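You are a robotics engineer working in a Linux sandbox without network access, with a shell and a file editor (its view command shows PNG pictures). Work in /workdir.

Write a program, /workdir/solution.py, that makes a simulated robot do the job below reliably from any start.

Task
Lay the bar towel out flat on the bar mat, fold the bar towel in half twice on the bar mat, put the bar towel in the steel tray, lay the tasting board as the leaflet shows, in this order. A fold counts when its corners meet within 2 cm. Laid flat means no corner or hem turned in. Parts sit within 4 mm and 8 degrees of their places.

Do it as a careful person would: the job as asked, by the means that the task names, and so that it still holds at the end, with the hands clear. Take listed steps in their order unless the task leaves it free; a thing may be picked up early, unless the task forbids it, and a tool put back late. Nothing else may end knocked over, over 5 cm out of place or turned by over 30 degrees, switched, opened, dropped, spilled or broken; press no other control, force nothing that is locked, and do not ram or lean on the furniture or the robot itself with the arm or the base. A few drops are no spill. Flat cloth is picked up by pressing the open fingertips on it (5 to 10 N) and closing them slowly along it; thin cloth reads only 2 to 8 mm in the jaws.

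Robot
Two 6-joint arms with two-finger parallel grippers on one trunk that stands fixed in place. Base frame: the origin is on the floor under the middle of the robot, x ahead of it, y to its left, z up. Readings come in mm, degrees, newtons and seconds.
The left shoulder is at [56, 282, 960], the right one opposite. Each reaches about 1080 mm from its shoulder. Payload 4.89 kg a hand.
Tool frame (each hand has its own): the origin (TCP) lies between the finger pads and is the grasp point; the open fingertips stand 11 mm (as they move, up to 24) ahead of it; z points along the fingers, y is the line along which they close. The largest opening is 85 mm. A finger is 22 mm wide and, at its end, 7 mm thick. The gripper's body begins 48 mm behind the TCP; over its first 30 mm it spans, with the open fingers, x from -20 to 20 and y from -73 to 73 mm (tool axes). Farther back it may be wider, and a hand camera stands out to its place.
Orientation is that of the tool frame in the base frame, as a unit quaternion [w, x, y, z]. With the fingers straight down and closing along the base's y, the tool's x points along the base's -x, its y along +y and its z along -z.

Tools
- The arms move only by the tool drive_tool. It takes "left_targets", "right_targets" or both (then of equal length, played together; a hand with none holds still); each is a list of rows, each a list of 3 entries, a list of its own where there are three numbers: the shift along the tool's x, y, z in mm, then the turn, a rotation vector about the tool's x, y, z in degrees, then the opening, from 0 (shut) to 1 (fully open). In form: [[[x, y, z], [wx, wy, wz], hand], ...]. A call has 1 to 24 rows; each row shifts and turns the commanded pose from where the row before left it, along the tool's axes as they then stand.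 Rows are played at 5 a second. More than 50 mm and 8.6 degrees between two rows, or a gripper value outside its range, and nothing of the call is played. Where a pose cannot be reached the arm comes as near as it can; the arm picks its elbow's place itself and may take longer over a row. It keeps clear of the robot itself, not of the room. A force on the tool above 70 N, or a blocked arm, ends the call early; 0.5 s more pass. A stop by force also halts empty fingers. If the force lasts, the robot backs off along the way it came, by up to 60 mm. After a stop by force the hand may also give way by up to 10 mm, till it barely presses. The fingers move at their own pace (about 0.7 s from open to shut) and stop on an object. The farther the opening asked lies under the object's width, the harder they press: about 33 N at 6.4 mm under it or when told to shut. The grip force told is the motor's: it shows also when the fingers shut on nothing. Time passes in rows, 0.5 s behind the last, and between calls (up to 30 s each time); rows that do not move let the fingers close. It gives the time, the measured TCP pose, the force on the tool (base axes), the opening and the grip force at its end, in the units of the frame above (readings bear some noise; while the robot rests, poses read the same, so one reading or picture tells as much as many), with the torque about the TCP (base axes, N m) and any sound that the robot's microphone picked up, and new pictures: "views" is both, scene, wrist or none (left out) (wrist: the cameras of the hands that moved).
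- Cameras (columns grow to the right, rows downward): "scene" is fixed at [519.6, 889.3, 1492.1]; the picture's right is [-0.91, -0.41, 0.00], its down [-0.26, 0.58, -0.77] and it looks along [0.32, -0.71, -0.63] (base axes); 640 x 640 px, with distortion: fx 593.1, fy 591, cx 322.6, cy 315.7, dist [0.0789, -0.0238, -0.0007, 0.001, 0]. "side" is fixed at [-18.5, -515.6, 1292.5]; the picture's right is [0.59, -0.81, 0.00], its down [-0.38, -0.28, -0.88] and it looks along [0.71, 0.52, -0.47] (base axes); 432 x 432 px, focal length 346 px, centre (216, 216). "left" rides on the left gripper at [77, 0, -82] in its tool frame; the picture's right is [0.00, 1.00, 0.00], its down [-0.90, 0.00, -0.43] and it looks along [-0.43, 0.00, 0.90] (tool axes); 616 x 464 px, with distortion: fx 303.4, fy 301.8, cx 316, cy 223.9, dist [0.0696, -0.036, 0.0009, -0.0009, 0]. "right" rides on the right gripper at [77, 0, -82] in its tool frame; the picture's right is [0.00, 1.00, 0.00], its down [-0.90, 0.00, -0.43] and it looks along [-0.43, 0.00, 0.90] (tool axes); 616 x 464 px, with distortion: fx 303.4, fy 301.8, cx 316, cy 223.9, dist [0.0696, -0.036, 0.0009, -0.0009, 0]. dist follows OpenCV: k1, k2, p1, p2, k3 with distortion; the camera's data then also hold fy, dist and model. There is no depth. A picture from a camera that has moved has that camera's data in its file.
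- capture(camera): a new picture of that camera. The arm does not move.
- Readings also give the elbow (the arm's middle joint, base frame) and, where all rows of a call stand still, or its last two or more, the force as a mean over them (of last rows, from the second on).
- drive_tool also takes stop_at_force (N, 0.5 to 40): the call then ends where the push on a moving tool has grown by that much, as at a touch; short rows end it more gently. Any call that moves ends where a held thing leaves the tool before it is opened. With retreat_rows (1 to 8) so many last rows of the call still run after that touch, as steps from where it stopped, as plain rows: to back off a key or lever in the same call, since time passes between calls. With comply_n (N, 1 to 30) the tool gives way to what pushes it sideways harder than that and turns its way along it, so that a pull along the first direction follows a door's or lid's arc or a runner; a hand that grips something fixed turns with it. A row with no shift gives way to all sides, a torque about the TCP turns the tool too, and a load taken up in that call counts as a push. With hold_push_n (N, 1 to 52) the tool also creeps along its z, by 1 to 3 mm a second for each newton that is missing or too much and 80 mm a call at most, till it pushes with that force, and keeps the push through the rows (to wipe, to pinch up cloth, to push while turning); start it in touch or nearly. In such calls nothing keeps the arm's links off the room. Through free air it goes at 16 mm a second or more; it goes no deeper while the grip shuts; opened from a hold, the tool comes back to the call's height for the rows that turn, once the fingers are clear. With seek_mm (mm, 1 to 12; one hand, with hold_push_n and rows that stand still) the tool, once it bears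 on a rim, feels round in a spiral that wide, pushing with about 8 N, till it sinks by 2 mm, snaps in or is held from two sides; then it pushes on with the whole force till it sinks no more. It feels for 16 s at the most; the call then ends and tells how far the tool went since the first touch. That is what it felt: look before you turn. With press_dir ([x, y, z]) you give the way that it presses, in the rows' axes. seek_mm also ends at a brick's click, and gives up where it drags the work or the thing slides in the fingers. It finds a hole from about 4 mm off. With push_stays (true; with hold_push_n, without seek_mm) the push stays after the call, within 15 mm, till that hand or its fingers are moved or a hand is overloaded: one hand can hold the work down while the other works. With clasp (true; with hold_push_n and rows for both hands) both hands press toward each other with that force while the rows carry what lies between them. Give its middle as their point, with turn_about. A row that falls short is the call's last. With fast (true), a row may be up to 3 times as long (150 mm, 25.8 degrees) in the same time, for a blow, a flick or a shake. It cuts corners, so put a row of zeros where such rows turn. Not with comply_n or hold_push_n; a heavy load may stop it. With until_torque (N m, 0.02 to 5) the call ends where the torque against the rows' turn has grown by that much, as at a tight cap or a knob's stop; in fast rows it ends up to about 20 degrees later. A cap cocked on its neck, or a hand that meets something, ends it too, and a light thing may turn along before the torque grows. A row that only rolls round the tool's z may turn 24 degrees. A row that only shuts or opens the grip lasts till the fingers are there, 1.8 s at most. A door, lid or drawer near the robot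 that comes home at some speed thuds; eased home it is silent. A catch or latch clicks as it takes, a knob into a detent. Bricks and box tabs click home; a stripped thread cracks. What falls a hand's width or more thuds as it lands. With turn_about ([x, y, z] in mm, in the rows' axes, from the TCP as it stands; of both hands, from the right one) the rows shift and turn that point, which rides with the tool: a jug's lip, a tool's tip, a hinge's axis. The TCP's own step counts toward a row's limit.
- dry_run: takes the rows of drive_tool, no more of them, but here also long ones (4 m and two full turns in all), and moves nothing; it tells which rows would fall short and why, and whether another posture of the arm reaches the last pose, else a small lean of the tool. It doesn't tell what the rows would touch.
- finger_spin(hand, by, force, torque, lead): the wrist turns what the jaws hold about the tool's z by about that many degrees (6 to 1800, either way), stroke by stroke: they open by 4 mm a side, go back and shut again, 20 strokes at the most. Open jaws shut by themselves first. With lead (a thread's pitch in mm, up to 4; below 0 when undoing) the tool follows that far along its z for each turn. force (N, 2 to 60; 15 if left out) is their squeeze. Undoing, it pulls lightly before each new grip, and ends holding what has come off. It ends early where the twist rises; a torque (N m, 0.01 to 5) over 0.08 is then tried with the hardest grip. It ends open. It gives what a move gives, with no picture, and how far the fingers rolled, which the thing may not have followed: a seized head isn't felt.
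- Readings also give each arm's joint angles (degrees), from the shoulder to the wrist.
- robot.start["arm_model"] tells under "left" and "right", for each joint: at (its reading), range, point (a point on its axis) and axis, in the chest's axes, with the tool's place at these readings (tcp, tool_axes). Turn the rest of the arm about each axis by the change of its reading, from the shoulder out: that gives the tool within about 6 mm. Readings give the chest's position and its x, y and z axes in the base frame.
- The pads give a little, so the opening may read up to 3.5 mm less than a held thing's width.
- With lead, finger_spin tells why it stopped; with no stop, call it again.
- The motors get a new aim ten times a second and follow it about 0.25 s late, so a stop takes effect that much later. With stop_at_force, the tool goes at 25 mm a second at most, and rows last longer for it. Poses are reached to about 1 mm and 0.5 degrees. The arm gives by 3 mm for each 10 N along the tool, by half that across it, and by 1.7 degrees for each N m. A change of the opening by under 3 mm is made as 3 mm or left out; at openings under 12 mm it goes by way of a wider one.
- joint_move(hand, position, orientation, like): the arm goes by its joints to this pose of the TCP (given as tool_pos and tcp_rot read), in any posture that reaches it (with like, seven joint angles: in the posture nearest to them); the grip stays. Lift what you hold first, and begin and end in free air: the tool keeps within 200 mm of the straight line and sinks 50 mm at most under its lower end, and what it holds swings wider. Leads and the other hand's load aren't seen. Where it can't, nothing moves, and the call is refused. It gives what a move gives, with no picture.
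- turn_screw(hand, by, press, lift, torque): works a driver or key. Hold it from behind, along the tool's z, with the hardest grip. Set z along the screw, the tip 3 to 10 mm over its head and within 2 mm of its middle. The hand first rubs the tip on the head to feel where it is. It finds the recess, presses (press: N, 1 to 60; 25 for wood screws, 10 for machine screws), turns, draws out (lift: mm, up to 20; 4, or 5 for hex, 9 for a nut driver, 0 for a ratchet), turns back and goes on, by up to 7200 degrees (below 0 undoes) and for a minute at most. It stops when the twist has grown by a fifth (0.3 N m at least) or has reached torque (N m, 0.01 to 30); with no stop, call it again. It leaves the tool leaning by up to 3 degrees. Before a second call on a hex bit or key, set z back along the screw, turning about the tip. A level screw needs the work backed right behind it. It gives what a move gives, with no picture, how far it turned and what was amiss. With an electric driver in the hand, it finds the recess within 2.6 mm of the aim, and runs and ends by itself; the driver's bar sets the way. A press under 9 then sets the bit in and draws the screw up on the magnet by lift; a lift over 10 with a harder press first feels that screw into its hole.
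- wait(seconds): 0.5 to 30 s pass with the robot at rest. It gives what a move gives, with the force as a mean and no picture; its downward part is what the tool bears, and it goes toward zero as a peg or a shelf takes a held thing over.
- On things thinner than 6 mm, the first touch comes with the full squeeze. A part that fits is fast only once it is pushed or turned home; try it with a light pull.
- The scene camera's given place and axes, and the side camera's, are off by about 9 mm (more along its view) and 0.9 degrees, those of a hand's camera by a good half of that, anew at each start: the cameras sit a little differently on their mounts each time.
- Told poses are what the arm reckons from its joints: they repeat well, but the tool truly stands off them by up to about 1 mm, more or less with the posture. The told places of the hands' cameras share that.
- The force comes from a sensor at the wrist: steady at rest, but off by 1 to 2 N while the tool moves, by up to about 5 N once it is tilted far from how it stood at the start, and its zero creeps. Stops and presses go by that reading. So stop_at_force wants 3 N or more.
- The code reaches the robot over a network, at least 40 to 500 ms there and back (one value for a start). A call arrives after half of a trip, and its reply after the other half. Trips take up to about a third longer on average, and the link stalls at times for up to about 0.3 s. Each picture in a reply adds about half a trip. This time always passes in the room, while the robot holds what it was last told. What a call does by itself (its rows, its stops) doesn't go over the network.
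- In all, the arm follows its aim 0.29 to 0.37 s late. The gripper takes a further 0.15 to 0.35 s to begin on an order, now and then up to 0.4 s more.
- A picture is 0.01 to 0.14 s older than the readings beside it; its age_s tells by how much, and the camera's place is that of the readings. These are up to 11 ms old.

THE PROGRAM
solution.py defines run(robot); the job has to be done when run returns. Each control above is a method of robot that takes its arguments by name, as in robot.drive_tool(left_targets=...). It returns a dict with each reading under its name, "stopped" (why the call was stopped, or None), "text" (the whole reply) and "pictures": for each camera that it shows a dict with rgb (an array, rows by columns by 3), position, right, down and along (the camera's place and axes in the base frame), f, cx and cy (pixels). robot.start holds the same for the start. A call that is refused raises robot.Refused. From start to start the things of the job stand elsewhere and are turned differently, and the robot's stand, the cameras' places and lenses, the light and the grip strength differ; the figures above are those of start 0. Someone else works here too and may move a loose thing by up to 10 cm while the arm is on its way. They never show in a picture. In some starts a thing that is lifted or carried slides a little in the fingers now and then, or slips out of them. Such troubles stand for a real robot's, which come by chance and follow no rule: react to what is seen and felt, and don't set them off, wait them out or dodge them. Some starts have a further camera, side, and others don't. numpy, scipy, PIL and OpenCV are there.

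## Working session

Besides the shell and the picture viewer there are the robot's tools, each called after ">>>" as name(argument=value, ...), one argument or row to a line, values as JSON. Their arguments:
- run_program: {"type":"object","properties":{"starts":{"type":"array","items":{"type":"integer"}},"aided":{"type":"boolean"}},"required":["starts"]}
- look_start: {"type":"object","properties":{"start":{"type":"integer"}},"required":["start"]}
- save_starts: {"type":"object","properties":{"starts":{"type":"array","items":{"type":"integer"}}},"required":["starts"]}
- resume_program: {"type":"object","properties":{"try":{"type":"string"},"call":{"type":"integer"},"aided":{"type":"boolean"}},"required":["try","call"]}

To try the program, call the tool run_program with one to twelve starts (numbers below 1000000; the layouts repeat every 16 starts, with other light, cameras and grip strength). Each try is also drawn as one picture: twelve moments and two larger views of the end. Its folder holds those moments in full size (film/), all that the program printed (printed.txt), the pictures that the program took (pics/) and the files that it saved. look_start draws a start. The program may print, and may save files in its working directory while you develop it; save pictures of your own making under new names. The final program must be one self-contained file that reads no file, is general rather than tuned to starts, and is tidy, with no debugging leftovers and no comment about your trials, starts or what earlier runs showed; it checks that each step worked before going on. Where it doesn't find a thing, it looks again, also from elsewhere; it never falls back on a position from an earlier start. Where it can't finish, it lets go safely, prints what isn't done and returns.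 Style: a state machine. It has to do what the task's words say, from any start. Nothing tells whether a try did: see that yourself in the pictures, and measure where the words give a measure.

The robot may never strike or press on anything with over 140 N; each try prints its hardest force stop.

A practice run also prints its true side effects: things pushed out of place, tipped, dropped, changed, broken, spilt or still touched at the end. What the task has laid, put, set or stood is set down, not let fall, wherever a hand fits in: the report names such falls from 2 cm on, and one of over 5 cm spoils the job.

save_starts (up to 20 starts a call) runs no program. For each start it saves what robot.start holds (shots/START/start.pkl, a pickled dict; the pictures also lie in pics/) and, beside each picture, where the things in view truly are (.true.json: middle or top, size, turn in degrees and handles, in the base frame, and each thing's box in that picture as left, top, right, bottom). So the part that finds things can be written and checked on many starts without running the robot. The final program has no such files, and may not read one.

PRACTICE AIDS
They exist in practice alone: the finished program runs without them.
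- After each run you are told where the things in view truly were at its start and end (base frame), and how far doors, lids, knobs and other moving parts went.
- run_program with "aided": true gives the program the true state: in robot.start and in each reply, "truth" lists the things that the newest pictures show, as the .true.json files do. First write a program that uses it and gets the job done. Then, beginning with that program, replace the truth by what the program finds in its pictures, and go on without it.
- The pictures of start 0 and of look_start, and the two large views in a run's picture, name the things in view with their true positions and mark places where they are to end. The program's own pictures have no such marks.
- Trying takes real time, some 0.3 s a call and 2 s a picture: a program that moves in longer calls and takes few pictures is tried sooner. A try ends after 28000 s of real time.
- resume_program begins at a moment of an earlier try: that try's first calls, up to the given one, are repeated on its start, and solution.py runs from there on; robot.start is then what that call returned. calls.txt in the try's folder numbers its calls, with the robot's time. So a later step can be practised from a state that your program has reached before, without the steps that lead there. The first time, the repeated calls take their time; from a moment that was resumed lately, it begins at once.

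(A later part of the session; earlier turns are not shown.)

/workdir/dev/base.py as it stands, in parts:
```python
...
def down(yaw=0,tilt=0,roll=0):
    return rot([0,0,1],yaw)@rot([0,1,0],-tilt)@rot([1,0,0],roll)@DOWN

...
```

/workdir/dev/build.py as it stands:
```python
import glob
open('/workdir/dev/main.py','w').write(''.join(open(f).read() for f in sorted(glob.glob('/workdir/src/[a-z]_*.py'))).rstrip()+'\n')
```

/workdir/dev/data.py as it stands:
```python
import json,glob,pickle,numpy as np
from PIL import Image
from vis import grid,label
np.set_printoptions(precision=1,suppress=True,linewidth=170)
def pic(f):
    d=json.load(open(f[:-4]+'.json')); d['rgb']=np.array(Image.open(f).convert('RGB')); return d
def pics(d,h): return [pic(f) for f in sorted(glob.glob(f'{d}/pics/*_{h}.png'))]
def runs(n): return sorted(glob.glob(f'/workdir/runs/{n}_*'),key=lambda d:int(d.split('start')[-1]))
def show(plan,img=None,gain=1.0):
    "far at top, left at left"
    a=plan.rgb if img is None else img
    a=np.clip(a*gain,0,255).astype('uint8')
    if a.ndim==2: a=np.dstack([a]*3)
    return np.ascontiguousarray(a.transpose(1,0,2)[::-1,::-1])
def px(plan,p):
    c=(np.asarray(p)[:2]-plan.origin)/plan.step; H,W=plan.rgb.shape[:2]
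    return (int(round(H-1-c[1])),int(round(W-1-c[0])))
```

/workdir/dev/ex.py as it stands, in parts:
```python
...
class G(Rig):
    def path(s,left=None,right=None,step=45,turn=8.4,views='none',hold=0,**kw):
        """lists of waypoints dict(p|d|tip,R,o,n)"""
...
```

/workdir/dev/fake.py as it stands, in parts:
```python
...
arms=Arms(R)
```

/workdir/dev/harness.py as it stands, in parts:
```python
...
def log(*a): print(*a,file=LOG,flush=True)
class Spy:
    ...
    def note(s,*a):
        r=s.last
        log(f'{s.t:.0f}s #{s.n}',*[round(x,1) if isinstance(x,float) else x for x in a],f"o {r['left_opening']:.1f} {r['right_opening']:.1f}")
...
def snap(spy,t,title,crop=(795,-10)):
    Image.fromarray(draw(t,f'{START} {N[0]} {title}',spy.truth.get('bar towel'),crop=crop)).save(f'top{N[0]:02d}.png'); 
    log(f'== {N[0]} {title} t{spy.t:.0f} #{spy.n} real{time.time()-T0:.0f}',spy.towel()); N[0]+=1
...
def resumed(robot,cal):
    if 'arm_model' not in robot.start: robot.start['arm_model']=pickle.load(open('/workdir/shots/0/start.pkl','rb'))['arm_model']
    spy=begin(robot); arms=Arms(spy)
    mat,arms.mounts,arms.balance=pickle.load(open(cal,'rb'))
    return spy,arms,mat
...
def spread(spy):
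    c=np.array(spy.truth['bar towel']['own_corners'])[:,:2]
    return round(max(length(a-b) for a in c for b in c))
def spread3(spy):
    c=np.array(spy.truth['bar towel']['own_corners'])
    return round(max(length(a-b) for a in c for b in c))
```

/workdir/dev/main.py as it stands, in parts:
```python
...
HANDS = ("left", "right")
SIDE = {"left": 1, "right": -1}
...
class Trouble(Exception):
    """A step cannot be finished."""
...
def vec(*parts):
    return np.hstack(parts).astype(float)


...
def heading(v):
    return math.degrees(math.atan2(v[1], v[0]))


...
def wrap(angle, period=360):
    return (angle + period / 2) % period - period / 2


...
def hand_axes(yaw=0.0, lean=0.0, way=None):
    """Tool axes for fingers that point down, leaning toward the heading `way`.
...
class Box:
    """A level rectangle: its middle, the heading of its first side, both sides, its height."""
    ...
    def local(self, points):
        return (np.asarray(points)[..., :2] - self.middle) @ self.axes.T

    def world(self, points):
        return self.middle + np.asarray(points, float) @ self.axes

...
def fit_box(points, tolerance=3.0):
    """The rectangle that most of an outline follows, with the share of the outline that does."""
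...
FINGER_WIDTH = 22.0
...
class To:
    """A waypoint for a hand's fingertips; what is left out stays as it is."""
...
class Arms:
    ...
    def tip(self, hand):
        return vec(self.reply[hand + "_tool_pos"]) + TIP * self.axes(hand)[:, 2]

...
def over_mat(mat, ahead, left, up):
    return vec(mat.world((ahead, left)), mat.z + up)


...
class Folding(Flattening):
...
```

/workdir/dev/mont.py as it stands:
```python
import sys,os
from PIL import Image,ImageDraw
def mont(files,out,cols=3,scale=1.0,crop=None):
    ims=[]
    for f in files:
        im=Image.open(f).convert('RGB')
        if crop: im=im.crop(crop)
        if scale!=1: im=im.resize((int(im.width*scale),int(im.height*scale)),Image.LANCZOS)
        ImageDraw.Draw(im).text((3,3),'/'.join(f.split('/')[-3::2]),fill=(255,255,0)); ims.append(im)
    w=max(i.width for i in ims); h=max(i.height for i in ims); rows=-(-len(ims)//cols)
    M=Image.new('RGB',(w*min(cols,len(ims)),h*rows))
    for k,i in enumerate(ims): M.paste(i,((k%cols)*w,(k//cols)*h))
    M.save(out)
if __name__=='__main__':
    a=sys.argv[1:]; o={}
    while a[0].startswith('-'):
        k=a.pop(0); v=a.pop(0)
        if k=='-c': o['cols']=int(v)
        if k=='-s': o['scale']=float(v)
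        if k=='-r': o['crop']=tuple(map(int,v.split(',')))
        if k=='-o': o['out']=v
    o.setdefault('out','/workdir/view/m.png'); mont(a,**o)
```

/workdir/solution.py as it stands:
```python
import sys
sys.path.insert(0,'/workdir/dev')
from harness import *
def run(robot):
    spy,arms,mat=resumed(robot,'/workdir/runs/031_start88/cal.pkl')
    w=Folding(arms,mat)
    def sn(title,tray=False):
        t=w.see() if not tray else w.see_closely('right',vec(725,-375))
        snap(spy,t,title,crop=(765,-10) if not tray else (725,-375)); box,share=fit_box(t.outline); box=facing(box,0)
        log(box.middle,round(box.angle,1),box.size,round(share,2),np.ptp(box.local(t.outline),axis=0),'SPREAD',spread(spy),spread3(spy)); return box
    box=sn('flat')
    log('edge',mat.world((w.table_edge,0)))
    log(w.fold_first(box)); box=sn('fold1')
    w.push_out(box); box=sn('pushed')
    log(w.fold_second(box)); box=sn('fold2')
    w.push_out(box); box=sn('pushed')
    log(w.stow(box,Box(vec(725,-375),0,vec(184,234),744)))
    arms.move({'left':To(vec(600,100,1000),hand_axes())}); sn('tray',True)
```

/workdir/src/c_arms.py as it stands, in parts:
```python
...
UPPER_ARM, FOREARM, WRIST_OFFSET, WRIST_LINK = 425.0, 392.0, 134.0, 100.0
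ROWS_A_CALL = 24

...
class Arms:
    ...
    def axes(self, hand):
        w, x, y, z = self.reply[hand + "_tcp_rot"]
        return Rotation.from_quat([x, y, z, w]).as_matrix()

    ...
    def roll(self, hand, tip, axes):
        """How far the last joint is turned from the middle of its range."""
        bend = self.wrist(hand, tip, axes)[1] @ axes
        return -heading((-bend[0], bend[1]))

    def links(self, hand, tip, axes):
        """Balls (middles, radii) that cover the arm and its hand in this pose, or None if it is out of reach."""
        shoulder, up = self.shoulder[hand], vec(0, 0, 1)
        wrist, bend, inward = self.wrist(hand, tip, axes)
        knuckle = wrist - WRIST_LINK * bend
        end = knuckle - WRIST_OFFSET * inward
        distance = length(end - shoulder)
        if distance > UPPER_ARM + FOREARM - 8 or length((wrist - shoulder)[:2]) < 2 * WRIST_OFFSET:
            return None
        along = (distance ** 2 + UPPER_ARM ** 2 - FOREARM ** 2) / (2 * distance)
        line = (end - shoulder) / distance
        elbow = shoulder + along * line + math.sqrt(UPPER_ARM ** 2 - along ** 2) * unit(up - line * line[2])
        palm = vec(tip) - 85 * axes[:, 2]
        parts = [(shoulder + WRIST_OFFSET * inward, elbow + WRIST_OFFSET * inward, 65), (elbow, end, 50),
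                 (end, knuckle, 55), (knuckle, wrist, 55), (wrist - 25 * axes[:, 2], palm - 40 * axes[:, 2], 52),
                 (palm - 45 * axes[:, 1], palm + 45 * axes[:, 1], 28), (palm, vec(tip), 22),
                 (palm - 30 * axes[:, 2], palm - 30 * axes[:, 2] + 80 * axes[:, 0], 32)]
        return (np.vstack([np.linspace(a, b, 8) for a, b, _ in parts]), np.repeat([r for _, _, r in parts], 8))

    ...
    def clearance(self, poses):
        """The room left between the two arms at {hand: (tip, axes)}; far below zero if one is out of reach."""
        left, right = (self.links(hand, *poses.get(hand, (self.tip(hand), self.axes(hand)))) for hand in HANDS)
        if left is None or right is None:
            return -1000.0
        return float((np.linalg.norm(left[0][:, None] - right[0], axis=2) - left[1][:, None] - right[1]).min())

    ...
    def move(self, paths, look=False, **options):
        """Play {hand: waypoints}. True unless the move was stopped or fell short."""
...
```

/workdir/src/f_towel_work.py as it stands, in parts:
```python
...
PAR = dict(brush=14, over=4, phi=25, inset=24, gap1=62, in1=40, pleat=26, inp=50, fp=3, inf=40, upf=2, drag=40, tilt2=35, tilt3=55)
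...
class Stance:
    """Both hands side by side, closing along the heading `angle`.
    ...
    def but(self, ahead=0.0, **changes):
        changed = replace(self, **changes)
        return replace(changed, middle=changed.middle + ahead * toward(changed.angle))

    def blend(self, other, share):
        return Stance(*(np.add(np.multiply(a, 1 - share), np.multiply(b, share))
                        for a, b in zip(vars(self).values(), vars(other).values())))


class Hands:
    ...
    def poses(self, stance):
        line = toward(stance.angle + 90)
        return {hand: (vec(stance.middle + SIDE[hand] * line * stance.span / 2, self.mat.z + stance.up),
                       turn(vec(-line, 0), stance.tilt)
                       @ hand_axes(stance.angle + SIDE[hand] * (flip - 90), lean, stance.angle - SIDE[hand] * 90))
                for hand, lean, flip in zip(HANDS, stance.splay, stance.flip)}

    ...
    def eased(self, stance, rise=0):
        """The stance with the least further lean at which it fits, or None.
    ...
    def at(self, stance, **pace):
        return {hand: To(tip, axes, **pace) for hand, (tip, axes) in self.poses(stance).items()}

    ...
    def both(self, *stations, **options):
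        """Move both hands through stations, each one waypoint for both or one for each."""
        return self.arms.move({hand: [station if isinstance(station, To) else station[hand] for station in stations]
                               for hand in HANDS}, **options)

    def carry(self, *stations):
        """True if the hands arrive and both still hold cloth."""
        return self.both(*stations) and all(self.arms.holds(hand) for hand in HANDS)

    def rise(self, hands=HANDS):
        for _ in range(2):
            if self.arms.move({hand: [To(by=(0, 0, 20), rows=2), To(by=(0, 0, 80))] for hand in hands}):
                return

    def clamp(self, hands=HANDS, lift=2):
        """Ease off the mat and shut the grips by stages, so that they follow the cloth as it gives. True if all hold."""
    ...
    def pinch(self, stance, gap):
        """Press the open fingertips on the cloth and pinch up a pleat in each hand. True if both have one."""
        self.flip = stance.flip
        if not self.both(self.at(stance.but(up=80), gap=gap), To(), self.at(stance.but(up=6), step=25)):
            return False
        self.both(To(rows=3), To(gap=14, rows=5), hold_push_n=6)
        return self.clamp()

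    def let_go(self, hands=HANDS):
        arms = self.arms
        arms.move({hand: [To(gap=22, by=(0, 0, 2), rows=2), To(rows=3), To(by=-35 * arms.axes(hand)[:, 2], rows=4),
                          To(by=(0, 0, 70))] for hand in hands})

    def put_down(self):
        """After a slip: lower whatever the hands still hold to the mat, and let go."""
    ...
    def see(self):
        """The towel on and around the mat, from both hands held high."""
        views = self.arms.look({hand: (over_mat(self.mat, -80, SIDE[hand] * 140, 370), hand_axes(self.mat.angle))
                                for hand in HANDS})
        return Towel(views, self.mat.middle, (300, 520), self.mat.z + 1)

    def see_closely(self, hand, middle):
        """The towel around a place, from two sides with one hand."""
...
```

```bash
cd /workdir; for d in runs/030_start* runs/031_start*; do echo "## $d"; grep -E "^== .*(FLAT|fold|tray|laid|brush|stow)|SPREAD" $d/log.txt | cut -c1-150 | grep -v "^\[" | head -12; done; cat runs/031_start84/solution.py
```

```text
## runs/030_start72
## runs/030_start73
## runs/030_start74
== 8 fold1 t261 #79 real923 (897 65 745) (655 62 745) (622 50 745) (877 68 749) open 0.53 top 760
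== 10 fold2 t295 #88 real1046 (643 78 758) (655 62 745) (624 57 745) (643 75 746) open 0.27 top 766
Box(middle=array([696.,  -8.]), angle=np.float64(-2.5691271645544873), size=array([134., 168.]), z=0.0) SPREAD 31
== 11 tray t331 #97 real1228 (682 -291 768) (675 -289 745) (663 -312 750) (676 -295 759) open 0.24 top 780
TRAY True SPREAD 28
## runs/030_start75
== 13 fold1 t495 #135 real1728 (892 70 745) (635 61 745) (641 59 757) (892 68 747) open 0.51 top 757
== 15 fold2 t534 #147 real1859 (653 65 757) (635 61 745) (657 78 756) (651 59 755) open 0.27 top 768
Box(middle=array([704., -11.]), angle=np.float64(-0.04414694201210523), size=array([131., 172.]), z=0.0) SPREAD 28
== 16 tray t564 #156 real1993 (680 -297 769) (670 -308 745) (685 -293 768) (677 -310 770) open 0.25 top 776
TRAY True SPREAD 21
## runs/030_start76
== 12 fold1 t348 #106 real1201 (895 65 745) (639 66 745) (636 66 749) (889 60 756) open 0.52 top 756
== 14 fold2 t388 #118 real1338 (731 -42 763) (638 67 745) (636 66 748) (566 25 729) open 0.32 top 780
Box(middle=array([658., -32.]), angle=np.float64(10.464353113326666), size=array([159., 163.]), z=0.0) SPREAD 178
== 15 tray t410 #123 real1420 (729 -41 763) (639 66 745) (636 66 749) (569 31 730) open 0.3 top 778
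TRAY False SPREAD 175
## runs/030_start77
== 18 fold1 t577 #168 real2009 (896 73 745) (637 66 746) (633 61 746) (884 69 753) open 0.51 top 754
## runs/030_start78
## runs/030_start79
## runs/030_start80
## runs/030_start81
## runs/030_start82
== 9 fold1 t298 #92 real1016 (892 66 745) (636 65 748) (634 66 751) (885 69 752) open 0.5 top 755
== 11 fold2 t331 #101 real1139 (651 65 764) (636 65 747) (640 69 750) (639 64 750) open 0.26 top 764
Box(middle=array([704., -14.]), angle=np.float64(-0.040309069583969404), size=array([128., 168.]), z=0.0) SPREAD 15
== 12 tray t369 #112 real1337 (690 -294 778) (687 -298 745) (674 -290 750) (676 -291 753) open 0.25 top 778
TRAY True SPREAD 16
## runs/030_start83
## runs/031_start84
== 13 fold1 t475 #142 real1865 (638 65 748) (892 59 750) (896 60 745) (640 64 745) open 0.51 top 759
SPREAD 258 258
SPREAD 29 32
== 15 fold2 t535 #154 real2153 (651 78 745) (641 54 760) (655 66 755) (640 64 745) open 0.26 top 767
SPREAD 26 30
SPREAD 114 114
== 17 tray t584 #169 real2363 (663 -287 745) (661 -309 758) (674 -294 752) (720 -387 745) open 0.26 top 771
SPREAD 115 115
## runs/031_start85
## runs/031_start86
== 7 fold1 t278 #73 real892 (630 56 746) (886 63 745) (889 64 746) (636 60 746) open 0.51 top 759
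SPREAD 259 259
SPREAD 155 155
== 9 fold2 t333 #85 real1192 (631 58 745) (731 -46 758) (627 64 751) (627 64 747) open 0.26 top 781
SPREAD 151 152
## runs/031_start87
== 15 fold1 t454 #132 real1487 (894 62 745) (640 62 747) (633 55 746) (884 63 745) open 0.5 top 761
SPREAD 261 261
SPREAD 156 158
== 17 fold2 t492 #141 real1659 (626 63 758) (640 63 746) (633 55 745) (718 -41 768) open 0.27 top 782
SPREAD 139 139
## runs/031_start88
== 7 fold1 t259 #78 real934 (893 59 747) (640 63 746) (636 62 745) (889 62 745) open 0.49 top 763
SPREAD 257 257
SPREAD 179 179
== 9 fold2 t297 #90 real1118 (644 59 765) (640 64 745) (636 62 745) (776 -41 749) open 0.26 top 774
SPREAD 174 174
== 16 fold1 t461 #140 real1883 (894 62 745) (640 59 746) (624 41 745) (876 63 749) open 0.51 top 760
SPREAD 271 271
SPREAD 21 24
== 18 fold2 t494 #149 real2040 (635 62 760) (646 62 745) (629 50 745) (631 58 752) open 0.25 top 763
SPREAD 21 21
SPREAD 137 137
== 20 tray t557 #164 real2411 (669 -292 754) (736 -417 745) (663 -300 745) (667 -293 745) open 0.24 top 774
## runs/031_start89
== 8 fold1 t262 #77 real788 (645 81 746) (899 59 749) (888 63 748) (636 53 754) open 0.51 top 758
SPREAD 263 263
SPREAD 32 34
== 10 fold2 t302 #89 real960 (646 82 745) (651 79 759) (649 76 747) (636 58 754) open 0.26 top 769
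SPREAD 26 28
SPREAD 122 123
== 12 tray t342 #101 real1145 (658 -326 746) (676 -290 752) (683 -295 745) (690 -414 746) open 0.27 top 768
SPREAD 125 125
## runs/031_start90
== 22 fold1 t576 #178 real2116 (638 62 746) (892 64 749) (900 64 745) (644 63 745) open 0.53 top 757
SPREAD 262 262
SPREAD 18 26
== 24 fold2 t618 #189 real2355 (639 62 747) (641 61 757) (646 61 757) (643 63 745) open 0.26 top 763
SPREAD 7 13
SPREAD 7 13
== 26 tray t658 #201 real2548 (669 -298 747) (670 -297 753) (671 -297 756) (676 -299 745) open 0.25 top 763
SPREAD 7 12
## runs/031_start91
== 9 fold1 t299 #92 real963 (637 64 754) (891 62 747) (895 61 745) (641 63 751) open 0.51 top 754
SPREAD 258 258
SPREAD 13 19
== 11 fold2 t330 #101 real1109 (639 65 751) (639 63 752) (644 66 759) (640 64 749) open 0.27 top 762
SPREAD 6 11
SPREAD 19 19
== 13 tray t374 #114 real1360 (685 -283 747) (668 -290 745) (668 -292 750) (690 -290 745) open 0.24 top 775
SPREAD 22 23
## runs/031_start92
== 14 fold1 t455 #138 real1636 (893 62 747) (638 59 756) (625 46 751) (882 59 745) open 0.52 top 758
SPREAD 268 269
SPREAD 42 43
== 16 fold2 t488 #147 real1778 (635 65 757) (638 62 748) (624 47 751) (659 63 751) open 0.26 top 768
SPREAD 38 38
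SPREAD 75 75
== 18 tray t535 #162 real2012 (672 -293 752) (694 -302 745) (719 -351 746) (686 -293 750) open 0.25 top 771
SPREAD 75 75
## runs/031_start93
== 9 fold1 t324 #94 real1162 (650 62 750) (902 43 745) (899 58 745) (641 58 746) open 0.5 top 764
SPREAD 261 261
SPREAD 27 29
== 11 fold2 t357 #103 real1308 (654 65 749) (634 46 757) (652 60 760) (641 58 746) open 0.26 top 767
SPREAD 28 29
SPREAD 25 25
== 13 tray t403 #118 real1562 (677 -291 753) (659 -308 748) (666 -295 762) (668 -311 745) open 0.25 top 769
SPREAD 25 25
## runs/031_start94
## runs/031_start95
== 12 fold1 t385 #122 real1433 (632 59 747) (887 62 748) (889 59 753) (638 61 747) open 0.5 top 756
SPREAD 257 257
SPREAD 174 174
== 14 fold2 t423 #132 real1605 (633 56 747) (771 -45 764) (637 57 751) (638 58 748) open 0.26 top 774
SPREAD 171 172
== 21 fold1 t593 #184 real2348 (637 77 745) (890 65 751) (891 55 745) (633 55 745) open 0.52 top 761
SPREAD 258 258
SPREAD 21 28
== 23 fold2 t630 #196 real2475 (637 73 745) (638 76 748) (646 71 758) (633 54 745) open 0.27 top 767
SPREAD 23 25
SPREAD 27 28
== 25 tray t673 #211 real2664 (666 -293 745) (664 -287 746) (665 -293 758) (663 -316 745) open 0.26 top 767
import sys
sys.path.insert(0,'/workdir/dev')
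from harness import *
def run(robot):
    spy=begin(robot); arms=Arms(spy); rnd=random.Random(START)
    mat=survey(arms)
    pickle.dump((mat,arms.mounts,arms.balance),open('cal.pkl','wb'))
    w=Folding(arms,mat); row=[0]; state=['flat']
    def sn(t,title=''):
        if t is None: t=w.see() if state[0]!='tray' else w.see_closely('right',vec(725,-375))
        snap(spy,t,title,crop=(795,-10) if state[0]!='tray' else (725,-375))
        if state[0]!='flat': log('SPREAD',spread(spy),spread3(spy))
        if time.time()-T0>2400 and state[0]=='flat': raise Trouble('time')
        return t
    def remedy(w,t):
        box,share=fit_box(t.outline); box=facing(box,0)
        gaps=[np.linalg.norm(t.outline-c,axis=1).min() for c in box.corners()]
        if t.area<0.94*TOWEL_SIZE.prod() or max(gaps)<8.5 or max(gaps)>30 or row[0]>=3 or (np.abs(np.sort(box.size)-np.sort(TOWEL_SIZE))>9).any():
            row[0]=0; return False
        k=int(np.argmax(gaps)); way,side=[(1,1),(-1,1),(-1,-1),(1,-1)][k]; hand='left' if side>0 else 'right'; c=box.corners()[k]
        if row[0]==0:
            for j,(off,yaw) in enumerate((((-70,0),0),((-20,-side*70),side*75))):
                tip=vec(c+off,mat.z+45); ax=arms.leaning(hand,tip,yaw,least=24)
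                if ax is None: continue
                arms.move({OTHER[hand]:To(over_mat(mat,-150,-side*300,300),hand_axes(0))})
                v=arms.look({hand:(tip,ax)})[0]; u=v.project(vec(c,mat.z)).astype(int)
                Image.fromarray(np.clip(v.rgb*1.3,0,255).astype(np.uint8)).crop((u[0]-70,u[1]-70,u[0]+70,u[1]+70)).rotate(180).resize((420,420),Image.BICUBIC).save(f'ear{N[0]:02d}_{j}.png')
                arms.move({hand:To(by=(0,0,100))})
        row[0]+=1
        mode=rnd.choice(['press','side','side','diag','diag']); force=8 if mode=='press' else rnd.choice([3,6])
        log('REMEDY',mode,force,'corner',way,side,np.round(gaps))
        ins,dep={'press':(12,10),'side':(55,8),'diag':(50,40)}[mode]
        st=Stance(box.world((way*(box.size[0]/2-dep),0)),box.angle,box.size[1]-2*ins)
        st=w.eased(st,60) or w.eased(st)
        if not st: return False
        shift=vec(box.axes.T@{'press':(0,0),'side':(0,side*62),'diag':(way*46,side*56)}[mode],0)
        if w.both(w.at(st.but(up=60),gap=0),To(),w.at(st.but(up=5),step=25)):
            w.both(To(rows=3),{hand:To(by=shift,step=8),OTHER[hand]:To()},To(),hold_push_n=force)
        w.rise(); return True
    main.snapshot=sn; main.remedy=remedy
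    PAR.update(inset=rnd.choice([13,24])); log(PAR)
    try:
      for attempt in range(3):
        state[0]='flat'; box=w.flatten(); log('FLAT',box); state[0]='f1'
        if not w.fold_first(box): log('FAIL fold1'); continue
        t=sn(None,'fold1'); box,share=fit_box(t.outline); box=facing(box,0); log(box,share,np.ptp(box.local(t.outline),axis=0))
        if not w.fold_second(box): log('FAIL fold2'); continue
        t=sn(None,'fold2'); box,share=fit_box(t.outline); box=facing(box,0); log(box,share,np.ptp(box.local(t.outline),axis=0))
        if spread(spy)>40: continue
        state[0]='tray'; ok=w.stow(box,Box(vec(725,-375),0,vec(184,234),744))
        sn(None,'tray'); log('TRAY',ok); break
    except Trouble as e: log('TROUBLE',e)
```

```bash
cd /workdir; python3 - <<'E'
import re
p='src/c_arms.py'; s=open(p).read()
s=s.replace("""        palm = vec(tip) - 85 * axes[:, 2]
""","""        outward = SIDE[hand] * np.cross(up, inward)
        forearm = heading(((end - elbow)[2], (end - elbow) @ outward)) % 360
        if forearm + heading((bend @ outward, bend[2])) > WRIST_BEND:
            return None
        palm = vec(tip) - 85 * axes[:, 2]
""")
s=s.replace("ROWS_A_CALL = 24","WRIST_BEND = 267.0      # the most that the wrist bends up from the forearm, with a margin\nROWS_A_CALL = 24")
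open(p,'w').write(s)
E
python3 dev/build.py; cat dev/fake.py; cat > /tmp/k.py <<'E'
import sys; sys.path.insert(0,'/workdir/dev')
from fake import *
E
grep -n "" runs/032_start88/printed.txt | head; sed -n 85,92p runs/032_start88/calls.txt | cut -c1-400
```

```text
import pickle
from main import *
class R: start=pickle.load(open('/workdir/shots/0/start.pkl','rb'))
arms=Arms(R)
1:Traceback (most recent call last):
2:  File "<frozen runpy>", line 203, in _run_module_as_main
3:  File "<frozen runpy>", line 88, in _run_code
6:  File "solution.py", line 18, in run
7:    arms.move({'left':To(vec(600,100,1000),hand_axes())}); sn('tray',True)
8:                                                           ~~^^^^^^^^^^^^^
9:  File "solution.py", line 9, in sn
10:    snap(spy,t,title,crop=(765,-10) if not tray else (725,-375)); box,share=fit_box(t.outline); box=facing(box,0)
85 279.6 s drive_tool
86 282.9 s drive_tool
87 287.8 s drive_tool
88 290.7 s drive_tool
89 293.0 s drive_tool
90 296.9 s drive_tool
91 301.4 s drive_tool
92 304.9 s drive_tool
```

```bash
cd /workdir; cat > /tmp/k.py <<'E'
import sys; sys.path.insert(0,'/workdir/dev')
from fake import *
mat=Box(vec(800,-10),0,vec(370,430),744); w=Folding(arms,mat)
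for y in (-20,-60):
 for x in (545,588):
  for tilt in (50,60,70,80,90):
    print(y,x,tilt,[ (sp,round(arms.clearance(w.poses(Stance(vec(x,y),0,130,2,(sp,sp),tilt))))) for sp in (4,8,14,20)], [round(arms.roll(h,*w.poses(Stance(vec(x,y),0,130,2,(8,8),tilt))[h])) for h in HANDS])
for x in (790,815):
  for tilt in (0,-10,-20,-30,-40):
    print(x,tilt,[ (sp,round(arms.clearance(w.poses(Stance(vec(x,-20),0,130,14,(sp,sp),tilt))))) for sp in (4,8,14,20,26)])
E
python3 /tmp/k.py
```

```text
-20 545 50 [(4, 43), (8, 61), (14, 86), (20, 86)] [-69, 72]
-20 545 60 [(4, 43), (8, 61), (14, 86), (20, 86)] [-72, 75]
-20 545 70 [(4, 42), (8, 61), (14, 86), (20, 86)] [-77, 79]
-20 545 80 [(4, -1000), (8, -1000), (14, -1000), (20, -1000)] [-83, 84]
-20 545 90 [(4, -1000), (8, -1000), (14, -1000), (20, -1000)] [-90, 90]
-20 588 50 [(4, 43), (8, 61), (14, 86), (20, 86)] [-71, 74]
-20 588 60 [(4, 43), (8, 61), (14, 86), (20, 86)] [-74, 77]
-20 588 70 [(4, 43), (8, 61), (14, 86), (20, 86)] [-79, 80]
-20 588 80 [(4, 43), (8, 61), (14, -1000), (20, -1000)] [-84, 85]
-20 588 90 [(4, -1000), (8, -1000), (14, -1000), (20, -1000)] [-90, 90]
-60 545 50 [(4, 43), (8, 61), (14, 86), (20, 86)] [-66, 76]
-60 545 60 [(4, 43), (8, 61), (14, 86), (20, 86)] [-70, 78]
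-60 545 70 [(4, 43), (8, 61), (14, -1000), (20, -1000)] [-75, 81]
-60 545 80 [(4, -1000), (8, -1000), (14, -1000), (20, -1000)] [-82, 85]
-60 545 90 [(4, -1000), (8, -1000), (14, -1000), (20, -1000)] [-90, 90]
-60 588 50 [(4, 43), (8, 61), (14, 86), (20, 86)] [-68, 77]
-60 588 60 [(4, 43), (8, 61), (14, 86), (20, 86)] [-72, 80]
-60 588 70 [(4, 43), (8, 61), (14, 86), (20, 86)] [-77, 82]
-60 588 80 [(4, -1000), (8, -1000), (14, -1000), (20, -1000)] [-83, 86]
-60 588 90 [(4, -1000), (8, -1000), (14, -1000), (20, -1000)] [-90, 90]
790 0 [(4, 43), (8, 61), (14, 86), (20, 86), (26, 86)]
790 -10 [(4, 43), (8, 61), (14, 86), (20, 86), (26, 86)]
790 -20 [(4, 43), (8, 61), (14, 86), (20, 86), (26, 86)]
790 -30 [(4, -1000), (8, -1000), (14, -1000), (20, 86), (26, 86)]
790 -40 [(4, -1000), (8, -1000), (14, -1000), (20, -1000), (26, -1000)]
815 0 [(4, 43), (8, 61), (14, 86), (20, 86), (26, 86)]
815 -10 [(4, 43), (8, 61), (14, 86), (20, 86), (26, 86)]
815 -20 [(4, -1000), (8, 61), (14, 86), (20, 86), (26, 86)]
815 -30 [(4, -1000), (8, -1000), (14, -1000), (20, -1000), (26, -1000)]
815 -40 [(4, -1000), (8, -1000), (14, -1000), (20, -1000), (26, -1000)]
```

```bash
cd /workdir; grep -n "^PAR" old/f_towel_work.py runs/031_start90/log.txt | head -3; grep -n "brush" runs/031_start90/log.txt | head -2; cat > src/h_fold.py <<'E'
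# ---------------------------------------------------------------- folding the towel

OVERHANG = 26.0         # so much of the doubled towel is laid over the table's edge, to be taken by its faces


def facing(box, angle):
    """The same box, with the side that is nearest to a heading as its first."""
    quarters = round(wrap(angle - box.angle) / 90)
    return Box(box.middle, wrap(box.angle + 90 * quarters), box.size[::-1] if quarters % 2 else box.size, box.z)


class Folding(Flattening):
    @cached_property
    def table_edge(self):
        """How far ahead of the mat's middle the table begins (below zero), felt with a fingertip."""
        arms, mat = self.arms, self.mat
        for back in (70, 140):
            start = over_mat(mat, -mat.size[0] / 2 - back, 60, 0)
            arms.move({"left": [To(start + (0, 0, 90), hand_axes(mat.angle), 0), To(start + (0, 0, 10))],
                       "right": To(over_mat(mat, -200, -330, 300), hand_axes(mat.angle))})
            free = arms.move({"left": To(start - (0, 0, 16), step=5)}, stop_at_force=5)
            if free and not arms.move({"left": To(by=vec(mat.axes[0] * (back - 5), 0), step=4)}, stop_at_force=5):
                edge = mat.local(arms.tip("left"))[0] + FINGER_WIDTH / 2
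                arms.move({"left": [To(by=vec(-mat.axes[0] * 15, 0)), To(by=(0, 0, 120))]})
                return edge
            self.rise(["left"])
        raise Trouble("the table's edge was not felt")

    def fold_first(self, box):
        """Lift the towel along its middle line, so that both halves hang, and lay it down doubled."""
        mat, edge = self.mat, self.table_edge
        box = facing(box, wrap(box.angle + (0 if box.size[0] > box.size[1] else 90) - 45, 180) + 45)
        stance = self.eased(Stance(box.middle, box.angle, box.size[1] - PAR['in1'], flip=(0, 180)), 170)
        if not stance or not self.pinch(stance, PAR['gap1']):
            self.let_go()
            return False
        hang = box.size[0] / 2 - PAR['pleat']
        end = Stance(mat.world((edge - OVERHANG + box.size[1] / 2, -80)), mat.angle + 90, stance.span,
                     tilt=30, flip=stance.flip)
        lifted, start = stance.but(up=hang + 20), end.but(hang + 85, up=hang + 20, tilt=0)
        laid = self.carry(self.at(lifted, step=20), *(self.near(lifted.blend(start, k / 3), step=30) for k in (1, 2, 3)),
                          To(rows=3), self.near(end.but(hang + 70, up=hang - 5, tilt=5), step=12),
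                          self.near(end.but(hang + 15, up=hang - 22, tilt=15), step=15),
                          self.near(end.but(hang / 2, up=hang / 2), step=15), self.near(end.but(up=14), step=15))
        self.let_go() if laid else self.put_down()
        return laid

    def fold_second(self, box):
        """Take both layers by their faces at the overhanging end, lay them on the far end and brush them down."""
        mat = self.mat
        near = box.world((-box.size[0] / 2, 0))
        depth = self.table_edge - 3 - mat.local(near)[0]
        held = Stance(near, box.angle, box.size[1] - PAR['inf'], PAR['upf'], (7, 7), PAR['tiltf']).but(depth)
        self.flip = held.flip
        if not (self.both(self.near(held.but(-30, up=110, tilt=45), gap=50), self.near(held.but(-35, up=8)), To(),
                          self.at(held, step=12), To(), To(gap=16, rows=4)) and self.clamp(lift=0)):
            self.both(To(gap=50, rows=2), To(rows=2), To(by=vec(-45 * mat.axes[0], 0), step=15), To(by=(0, 0, 150)))
            return False
        reach = box.size[0] / 2 - depth
        middle = held.but(reach, span=held.span - 2)
        arc = [middle.but(-reach * math.cos(a) + PAR['over'] * a / math.pi, up=4 + 10 * a / math.pi + 0.85 * reach * math.sin(a),
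                          tilt=np.interp(a, (0, math.pi / 2, math.pi), (held.tilt, 10, -PAR['phi'])))
               for a in np.radians(np.arange(22.5, 181, 22.5))]
        laid = self.carry(*(self.near(stance, step=15) for stance in arc), To())
        note('laid', self.arms.tip('left'))
        end = arc[-1].but(tilt=0)
        self.both(To(gap=20, rows=2), To(rows=2), self.near(end.but(12, up=PAR['brush'] + 2), gap=30, rows=4),
                  self.near(end.but(55, up=PAR['brush']), step=10), To(by=(0, 0, 70)))
        return laid

    def scoop(self, box):
        """Take all layers at the closed near end; gives the stance, or None.

        The inner fingertips pin the cloth while the outer ones sweep along the mat and push the fold up between them.
        """
        pinned = Stance(box.world((PAR['D'] - box.size[0] / 2, 0)), box.angle, box.size[1] - PAR['ins'], splay=(4, 4))
        gap = PAR['D'] + 12
        start = self.eased(pinned.but(-gap / 2, tilt=PAR['ts'][0]), 60)
        if not start or not self.both(self.at(start.but(up=60), gap=gap), To(), self.at(start.but(up=9), step=25)):
            return None
        self.flip = start.flip
        end = start.but((gap - 18) / 2, tilt=PAR['ts'][1])
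        self.both(To(rows=4), {hand: To(axes=axes, gap=18, by=vec(end.middle - start.middle, 0), rows=6)
                               for hand, (_, axes) in self.poses(end).items()}, hold_push_n=PAR['fs'])
        return end.but(6) if self.clamp() else None

    def stow(self, box, tray):
        """Take the folded towel by its closed end and lay it in the tray."""
        held = self.scoop(box)
        if not held:
            self.let_go()
            return False
        hang = box.size[0] - PAR['D']
        end = Stance(tray.world((-box.size[0] / 2 + PAR['D'], 0)), tray.angle, held.span - 2, tray.z - self.mat.z, (15, 4), held.tilt)
        lifted, start = held.but(30, up=hang + 60, tilt=0), end.but(hang + 12, up=end.up + hang + 50)
        laid = self.carry(self.near(held.but(5, up=30), step=12), self.near(lifted, step=20),
                          *(self.near(lifted.blend(start, k / 3), step=30) for k in (1, 2, 3)), To(rows=3),
                          self.near(start.but(up=end.up + hang + 5), step=15),
                          self.near(end.but(hang / 2, up=end.up + hang / 2 + 5), step=15),
                          self.near(end.but(-10, up=end.up + 22), step=15), self.near(end.but(up=end.up + 6), rows=3))
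        self.both(To(gap=34, by=vec(-tray.axes[0] * 14, 0), rows=3), To(rows=3))
        self.rise()
        return laid


E
sed -i 's/^PAR = .*/PAR = dict(brush=14, over=4, phi=22, inset=24, gap1=27, in1=40, pleat=12, inf=40, upf=2, tiltf=65, D=40, ins=44, ts=(6, 9), fs=6)/' src/f_towel_work.py
python3 dev/build.py
cat > solution.py <<'E'
import sys
sys.path.insert(0,'/workdir/dev')
from harness import *
def run(robot):
    spy,arms,mat=resumed(robot,'/workdir/runs/031_start88/cal.pkl')
    w=Folding(arms,mat); w.table_edge=-210.
    def sn(title,tray=False):
        t=w.see() if not tray else w.see_closely('right',vec(725,-375))
        snap(spy,t,title,crop=(735,-10) if not tray else (725,-375))
        if not t.found: return
        box,share=fit_box(t.outline); box=facing(box,0)
        log(box.middle,round(box.angle,1),box.size,round(share,2),np.ptp(box.local(t.outline),axis=0),'SPREAD',spread(spy),spread3(spy)); return box
    box=sn('flat')
    log(w.fold_first(box)); box=sn('fold1')
    log(w.fold_second(box)); box=sn('fold2')
    log(w.stow(box,Box(vec(725,-375),0,vec(184,234),744)))
    arms.move({'left':To(vec(600,100,1000),hand_axes())}); sn('tray',True)
E
```

```text
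old/f_towel_work.py:4:PAR = dict(gap=40, tail=8, inset=9, sweep=0, press=4, extra=0, tilt=30, fgap=46, stilt=5, depth=22)
1:{'brush': 13, 'over': 6, 'phi': 55, 'D': 40, 'inset': 13}
```

>>> resume_program(
  try="031_start88",
  call=70,
  aided=true,
)

```text
start 88: the program ran to its end; ended at 324 s after 30 calls; force stops 0; side effects: none; picture: runs/033_start88/film.png
truly, at the start (base frame, mm): bar towel middle [945.0, -341.0, 761.0], its own corners [[885.0, -362.0, 741.0], [950.0, -431.0, 759.0], [985.0, -422.0, 744.0], [872.0, -274.0, 741.0]], 20% lying open; bar mat top [800.0, -10.0, 744.0], turned -90.0 degrees; towel tray top [725.0, -375.0, 744.0], turned -90.0 degrees; yellow taster glass middle [902.0, 334.0, 776.0], turned -111.0 degrees; yellow name block middle [793.0, 395.0, 756.0], turned -84.0 degrees; red taster glass middle [935.0, 518.0, 776.0], turned -68.0 degrees; red name block middle [787.0, 236.0, 756.0], turned -101.0 degrees; black taster glass middle [944.0, 226.0, 776.0], turned -124.0 degrees; black name block middle [898.0, 432.0, 756.0], turned -110.0 degrees; blue taster glass middle [967.0, 418.0, 776.0], turned -104.0 degrees; blue name block middle [838.0, 288.0, 756.0], turned -87.0 degrees; tasting board middle [705.0, 370.0, 755.0], turned -90.0 degrees; steel tray middle [725.0, -375.0, 751.0], turned -90.0 degrees
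truly, at the end (base frame, mm): bar towel middle [699.0, -376.0, 756.0], its own corners [[745.0, -294.0, 745.0], [775.0, -297.0, 745.0], [652.0, -400.0, 785.0], [736.0, -293.0, 745.0]], 23% lying open; bar mat top [800.0, -10.0, 744.0], turned -90.0 degrees; towel tray top [725.0, -375.0, 744.0], turned -90.0 degrees; yellow taster glass middle [902.0, 334.0, 776.0], turned -111.0 degrees; yellow name block middle [793.0, 395.0, 756.0], turned -84.0 degrees; red taster glass middle [935.0, 518.0, 776.0], turned -68.0 degrees; red name block middle [787.0, 236.0, 756.0], turned -101.0 degrees; black taster glass middle [944.0, 226.0, 776.0], turned -124.0 degrees; black name block middle [898.0, 432.0, 756.0], turned -110.0 degrees; blue taster glass middle [967.0, 418.0, 776.0], turned -104.0 degrees; blue name block middle [838.0, 288.0, 756.0], turned -87.0 degrees; steel tray middle [725.0, -375.0, 751.0], turned -90.0 degrees; tasting board middle [705.0, 370.0, 755.0], turned -90.0 degrees
```

```bash
cd /workdir; cat runs/033_start88/log.txt runs/033_start88/spy.txt; python3 dev/mont.py -c 2 -s 1.3 runs/033_start88/top0[0-5].png
```

```text
== 0 flat t229 #1 real10 (882 139 745) (627 141 745) (627 -195 751) (877 -189 757) open 1.0 top 757
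[758. -29.] 0.1 [257. 338.] 0.99 [260. 340.] SPREAD 420 420
237s #4 grip 17.1 28.2 o 2.5 2.5
240s #5 grip 27.8 27.6 o 2.5 2.5
True
== 1 fold1 t255 #9 real116 (818 62 748) (568 62 730) (572 58 720) (816 63 745) open 0.49 top 756
[698. -21.] 0.4 [244. 169.] 0.96 [249. 172.] SPREAD 250 251
270s #12 grip 19.2 18.7 o 13.2 12.3
272s #13 grip 18.7 18.8 o 13.2 12.3
274s #14 grip 19.2 18.7 o 13.2 12.3
284s #17 laid [812.  43. 756.] o 13.2 13.2
True
== 2 fold2 t291 #19 real255 (820 61 746) (843 66 752) (706 -37 746) (817 63 745) open 0.28 top 794
[781. -21.] 0.9 [141. 168.] 0.82 [147. 173.] SPREAD 171 172
300s #22 grip 21.6 28.1 o 8.4 3.9
302s #23 grip 27.8 27.7 o 4.5 3.9
True
== 3 tray t324 #30 real366 (745 -294 745) (775 -297 745) (652 -400 785) (736 -293 745) open 0.23 top 797
[ 717. -377.] -0.5 [116. 164.] 0.96 [121. 172.] SPREAD 160 165
1 228.6 drive_tool l [ 720.  129. 1138.] o85.1 g0 f[-0.  0. -1.] r [ 720. -151. 1139.] o85.1 g0 f[-0.  0. -0.] 
2 232.1 drive_tool l [644. -28. 774.] o26.9 g0 f[-0. -0.  0.] r [864. -27. 774.] o27.7 g0 f[-1.  0.  0.] 
3 234.8 drive_tool l [645. -28. 771.] o14.8 g2 f[-2.  0.  6.] r [865. -26. 770.] o14.8 g3 f[-1.  4.  6.] 
4 237.4 drive_tool l [645. -28. 771.] o2.5 g17 f[-1.  0.  3.] r [865. -27. 771.] o2.5 g28 f[1. 2. 5.] 
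5 239.5 drive_tool l [645. -28. 772.] o2.5 g28 f[-1. -0.  0.] r [865. -27. 771.] o2.5 g28 f[0. 2. 4.] 
6 245.2 drive_tool l [582. 109. 913.] o2.5 g28 f[-1.  0.  1.] r [800. 110. 911.] o2.5 g28 f[-0.  1. -1.] 
7 249.5 drive_tool l [ 582. -103.  779.] o2.5 g28 f[-2.  1.  1.] r [ 802. -104.  776.] o2.5 g28 f[-0.  0. -0.] 
8 252.5 drive_tool l [ 580. -120.  881.] o22.4 g0 f[-2.  1. -1.] r [ 804. -121.  879.] o22.4 g0 f[-0.  0.  0.] 
9 255.2 drive_tool l [ 720.  129. 1138.] o85.1 g0 f[ 0. -0.  0.] r [ 720. -151. 1138.] o84.8 g0 f[-0.  0. -1.] 
10 262.3 drive_tool l [564.  46. 756.] o25.2 g0 f[-2. -0. -1.] r [566. -92. 755.] o24.9 g0 f[-0.  1.  1.] 
11 268.0 drive_tool l [564.  46. 756.] o16.0 g0 f[-2. -0. -1.] r [566. -92. 755.] o16.0 g0 f[-0.  1.  0.] 
12 270.5 drive_tool l [564.  46. 756.] o13.2 g19 f[-2. -0. -1.] r [566. -92. 755.] o12.3 g19 f[-0.  1.  1.] 
13 272.4 drive_tool l [564.  46. 756.] o13.2 g19 f[-2. -0. -1.] r [566. -92. 755.] o12.3 g19 f[-0.  1.  1.] 
14 274.3 drive_tool l [564.  46. 756.] o13.2 g19 f[-1. -0. -0.] r [566. -92. 755.] o12.3 g19 f[-0.  1.  1.] 
15 276.3 drive_tool l [564.  46. 756.] o13.2 g19 f[-2. -0. -0.] r [566. -92. 755.] o12.3 g18 f[-0.  1.  1.] 
16 281.8 drive_tool l [790.  46. 834.] o13.2 g19 f[ 0. -0. -0.] r [790. -86. 835.] o13.2 g20 f[-1.  0. -0.] 
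17 283.9 drive_tool l [820.  49. 778.] o13.2 g19 f[ 1. -0.  0.] r [821. -86. 780.] o13.2 g20 f[ 1.  0. -0.] 
18 287.6 drive_tool l [867.  46. 852.] o30.5 g0 f[ 0. -0. -1.] r [867. -86. 852.] o30.0 g0 f[-0.  0. -0.] 
19 290.7 drive_tool l [ 720.  129. 1138.] o84.8 g0 f[-0.  0. -0.] r [ 718. -151. 1137.] o85.1 g0 f[-0. -0.  0.] 
20 294.9 drive_tool l [721.  43. 776.] o51.5 g0 f[-0. -0.  0.] r [722. -86. 777.] o52.1 g0 f[-1.  0.  0.] 
21 297.6 drive_tool l [736.  43. 771.] o18.5 g2 f[-4. -0.  5.] r [737. -85. 771.] o17.9 g2 f[-5.  2.  4.] 
22 300.1 drive_tool l [737.  43. 772.] o8.4 g22 f[-1. -0.  1.] r [738. -86. 772.] o3.9 g28 f[-1.  1.  0.] 
23 302.5 drive_tool l [737.  42. 775.] o4.5 g28 f[-1. -1.  4.] r [738. -86. 772.] o3.9 g28 f[-1.  1.  0.] 
24 308.1 drive_tool l [ 796. -305.  910.] o3.6 g28 f[ 0. -2. -0.] r [ 797. -438.  915.] o3.9 g28 f[-1.  2.  1.] 
25 312.2 drive_tool l [ 690. -308.  774.] o3.6 g28 f[-1. -1.  6.] r [ 692. -437.  774.] o3.9 g28 f[-1.  1.  3.] 
26 314.1 drive_tool l [ 676. -308.  772.] o35.6 g0 f[ 1. -0.  3.] r [ 678. -438.  774.] o33.9 g0 f[-0.  0.  3.] 
27 315.8 drive_tool l [ 676. -308.  870.] o34.4 g0 f[ 1. -1. -0.] r [ 678. -438.  873.] o33.9 g0 f[-0.  0. -0.] 
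28 319.1 drive_tool l [ 598.  100. 1024.] o34.4 g0 f[ 0. -0. -0.] r [ 679. -438.  873.] o33.9 g0 f[-0.  0. -0.] 
29 322.2 drive_tool l [ 599.  100. 1024.] o34.4 g0 f[-0. -1.  0.] r [ 589. -314.  997.] o85.1 g0 f[-0.  0. -0.] 
30 323.7 drive_tool l [ 599.  100. 1024.] o34.4 g0 f[ 0. -0.  0.] r [ 591. -435.  997.] o85.1 g0 f[-1.  1. -0.] 
```

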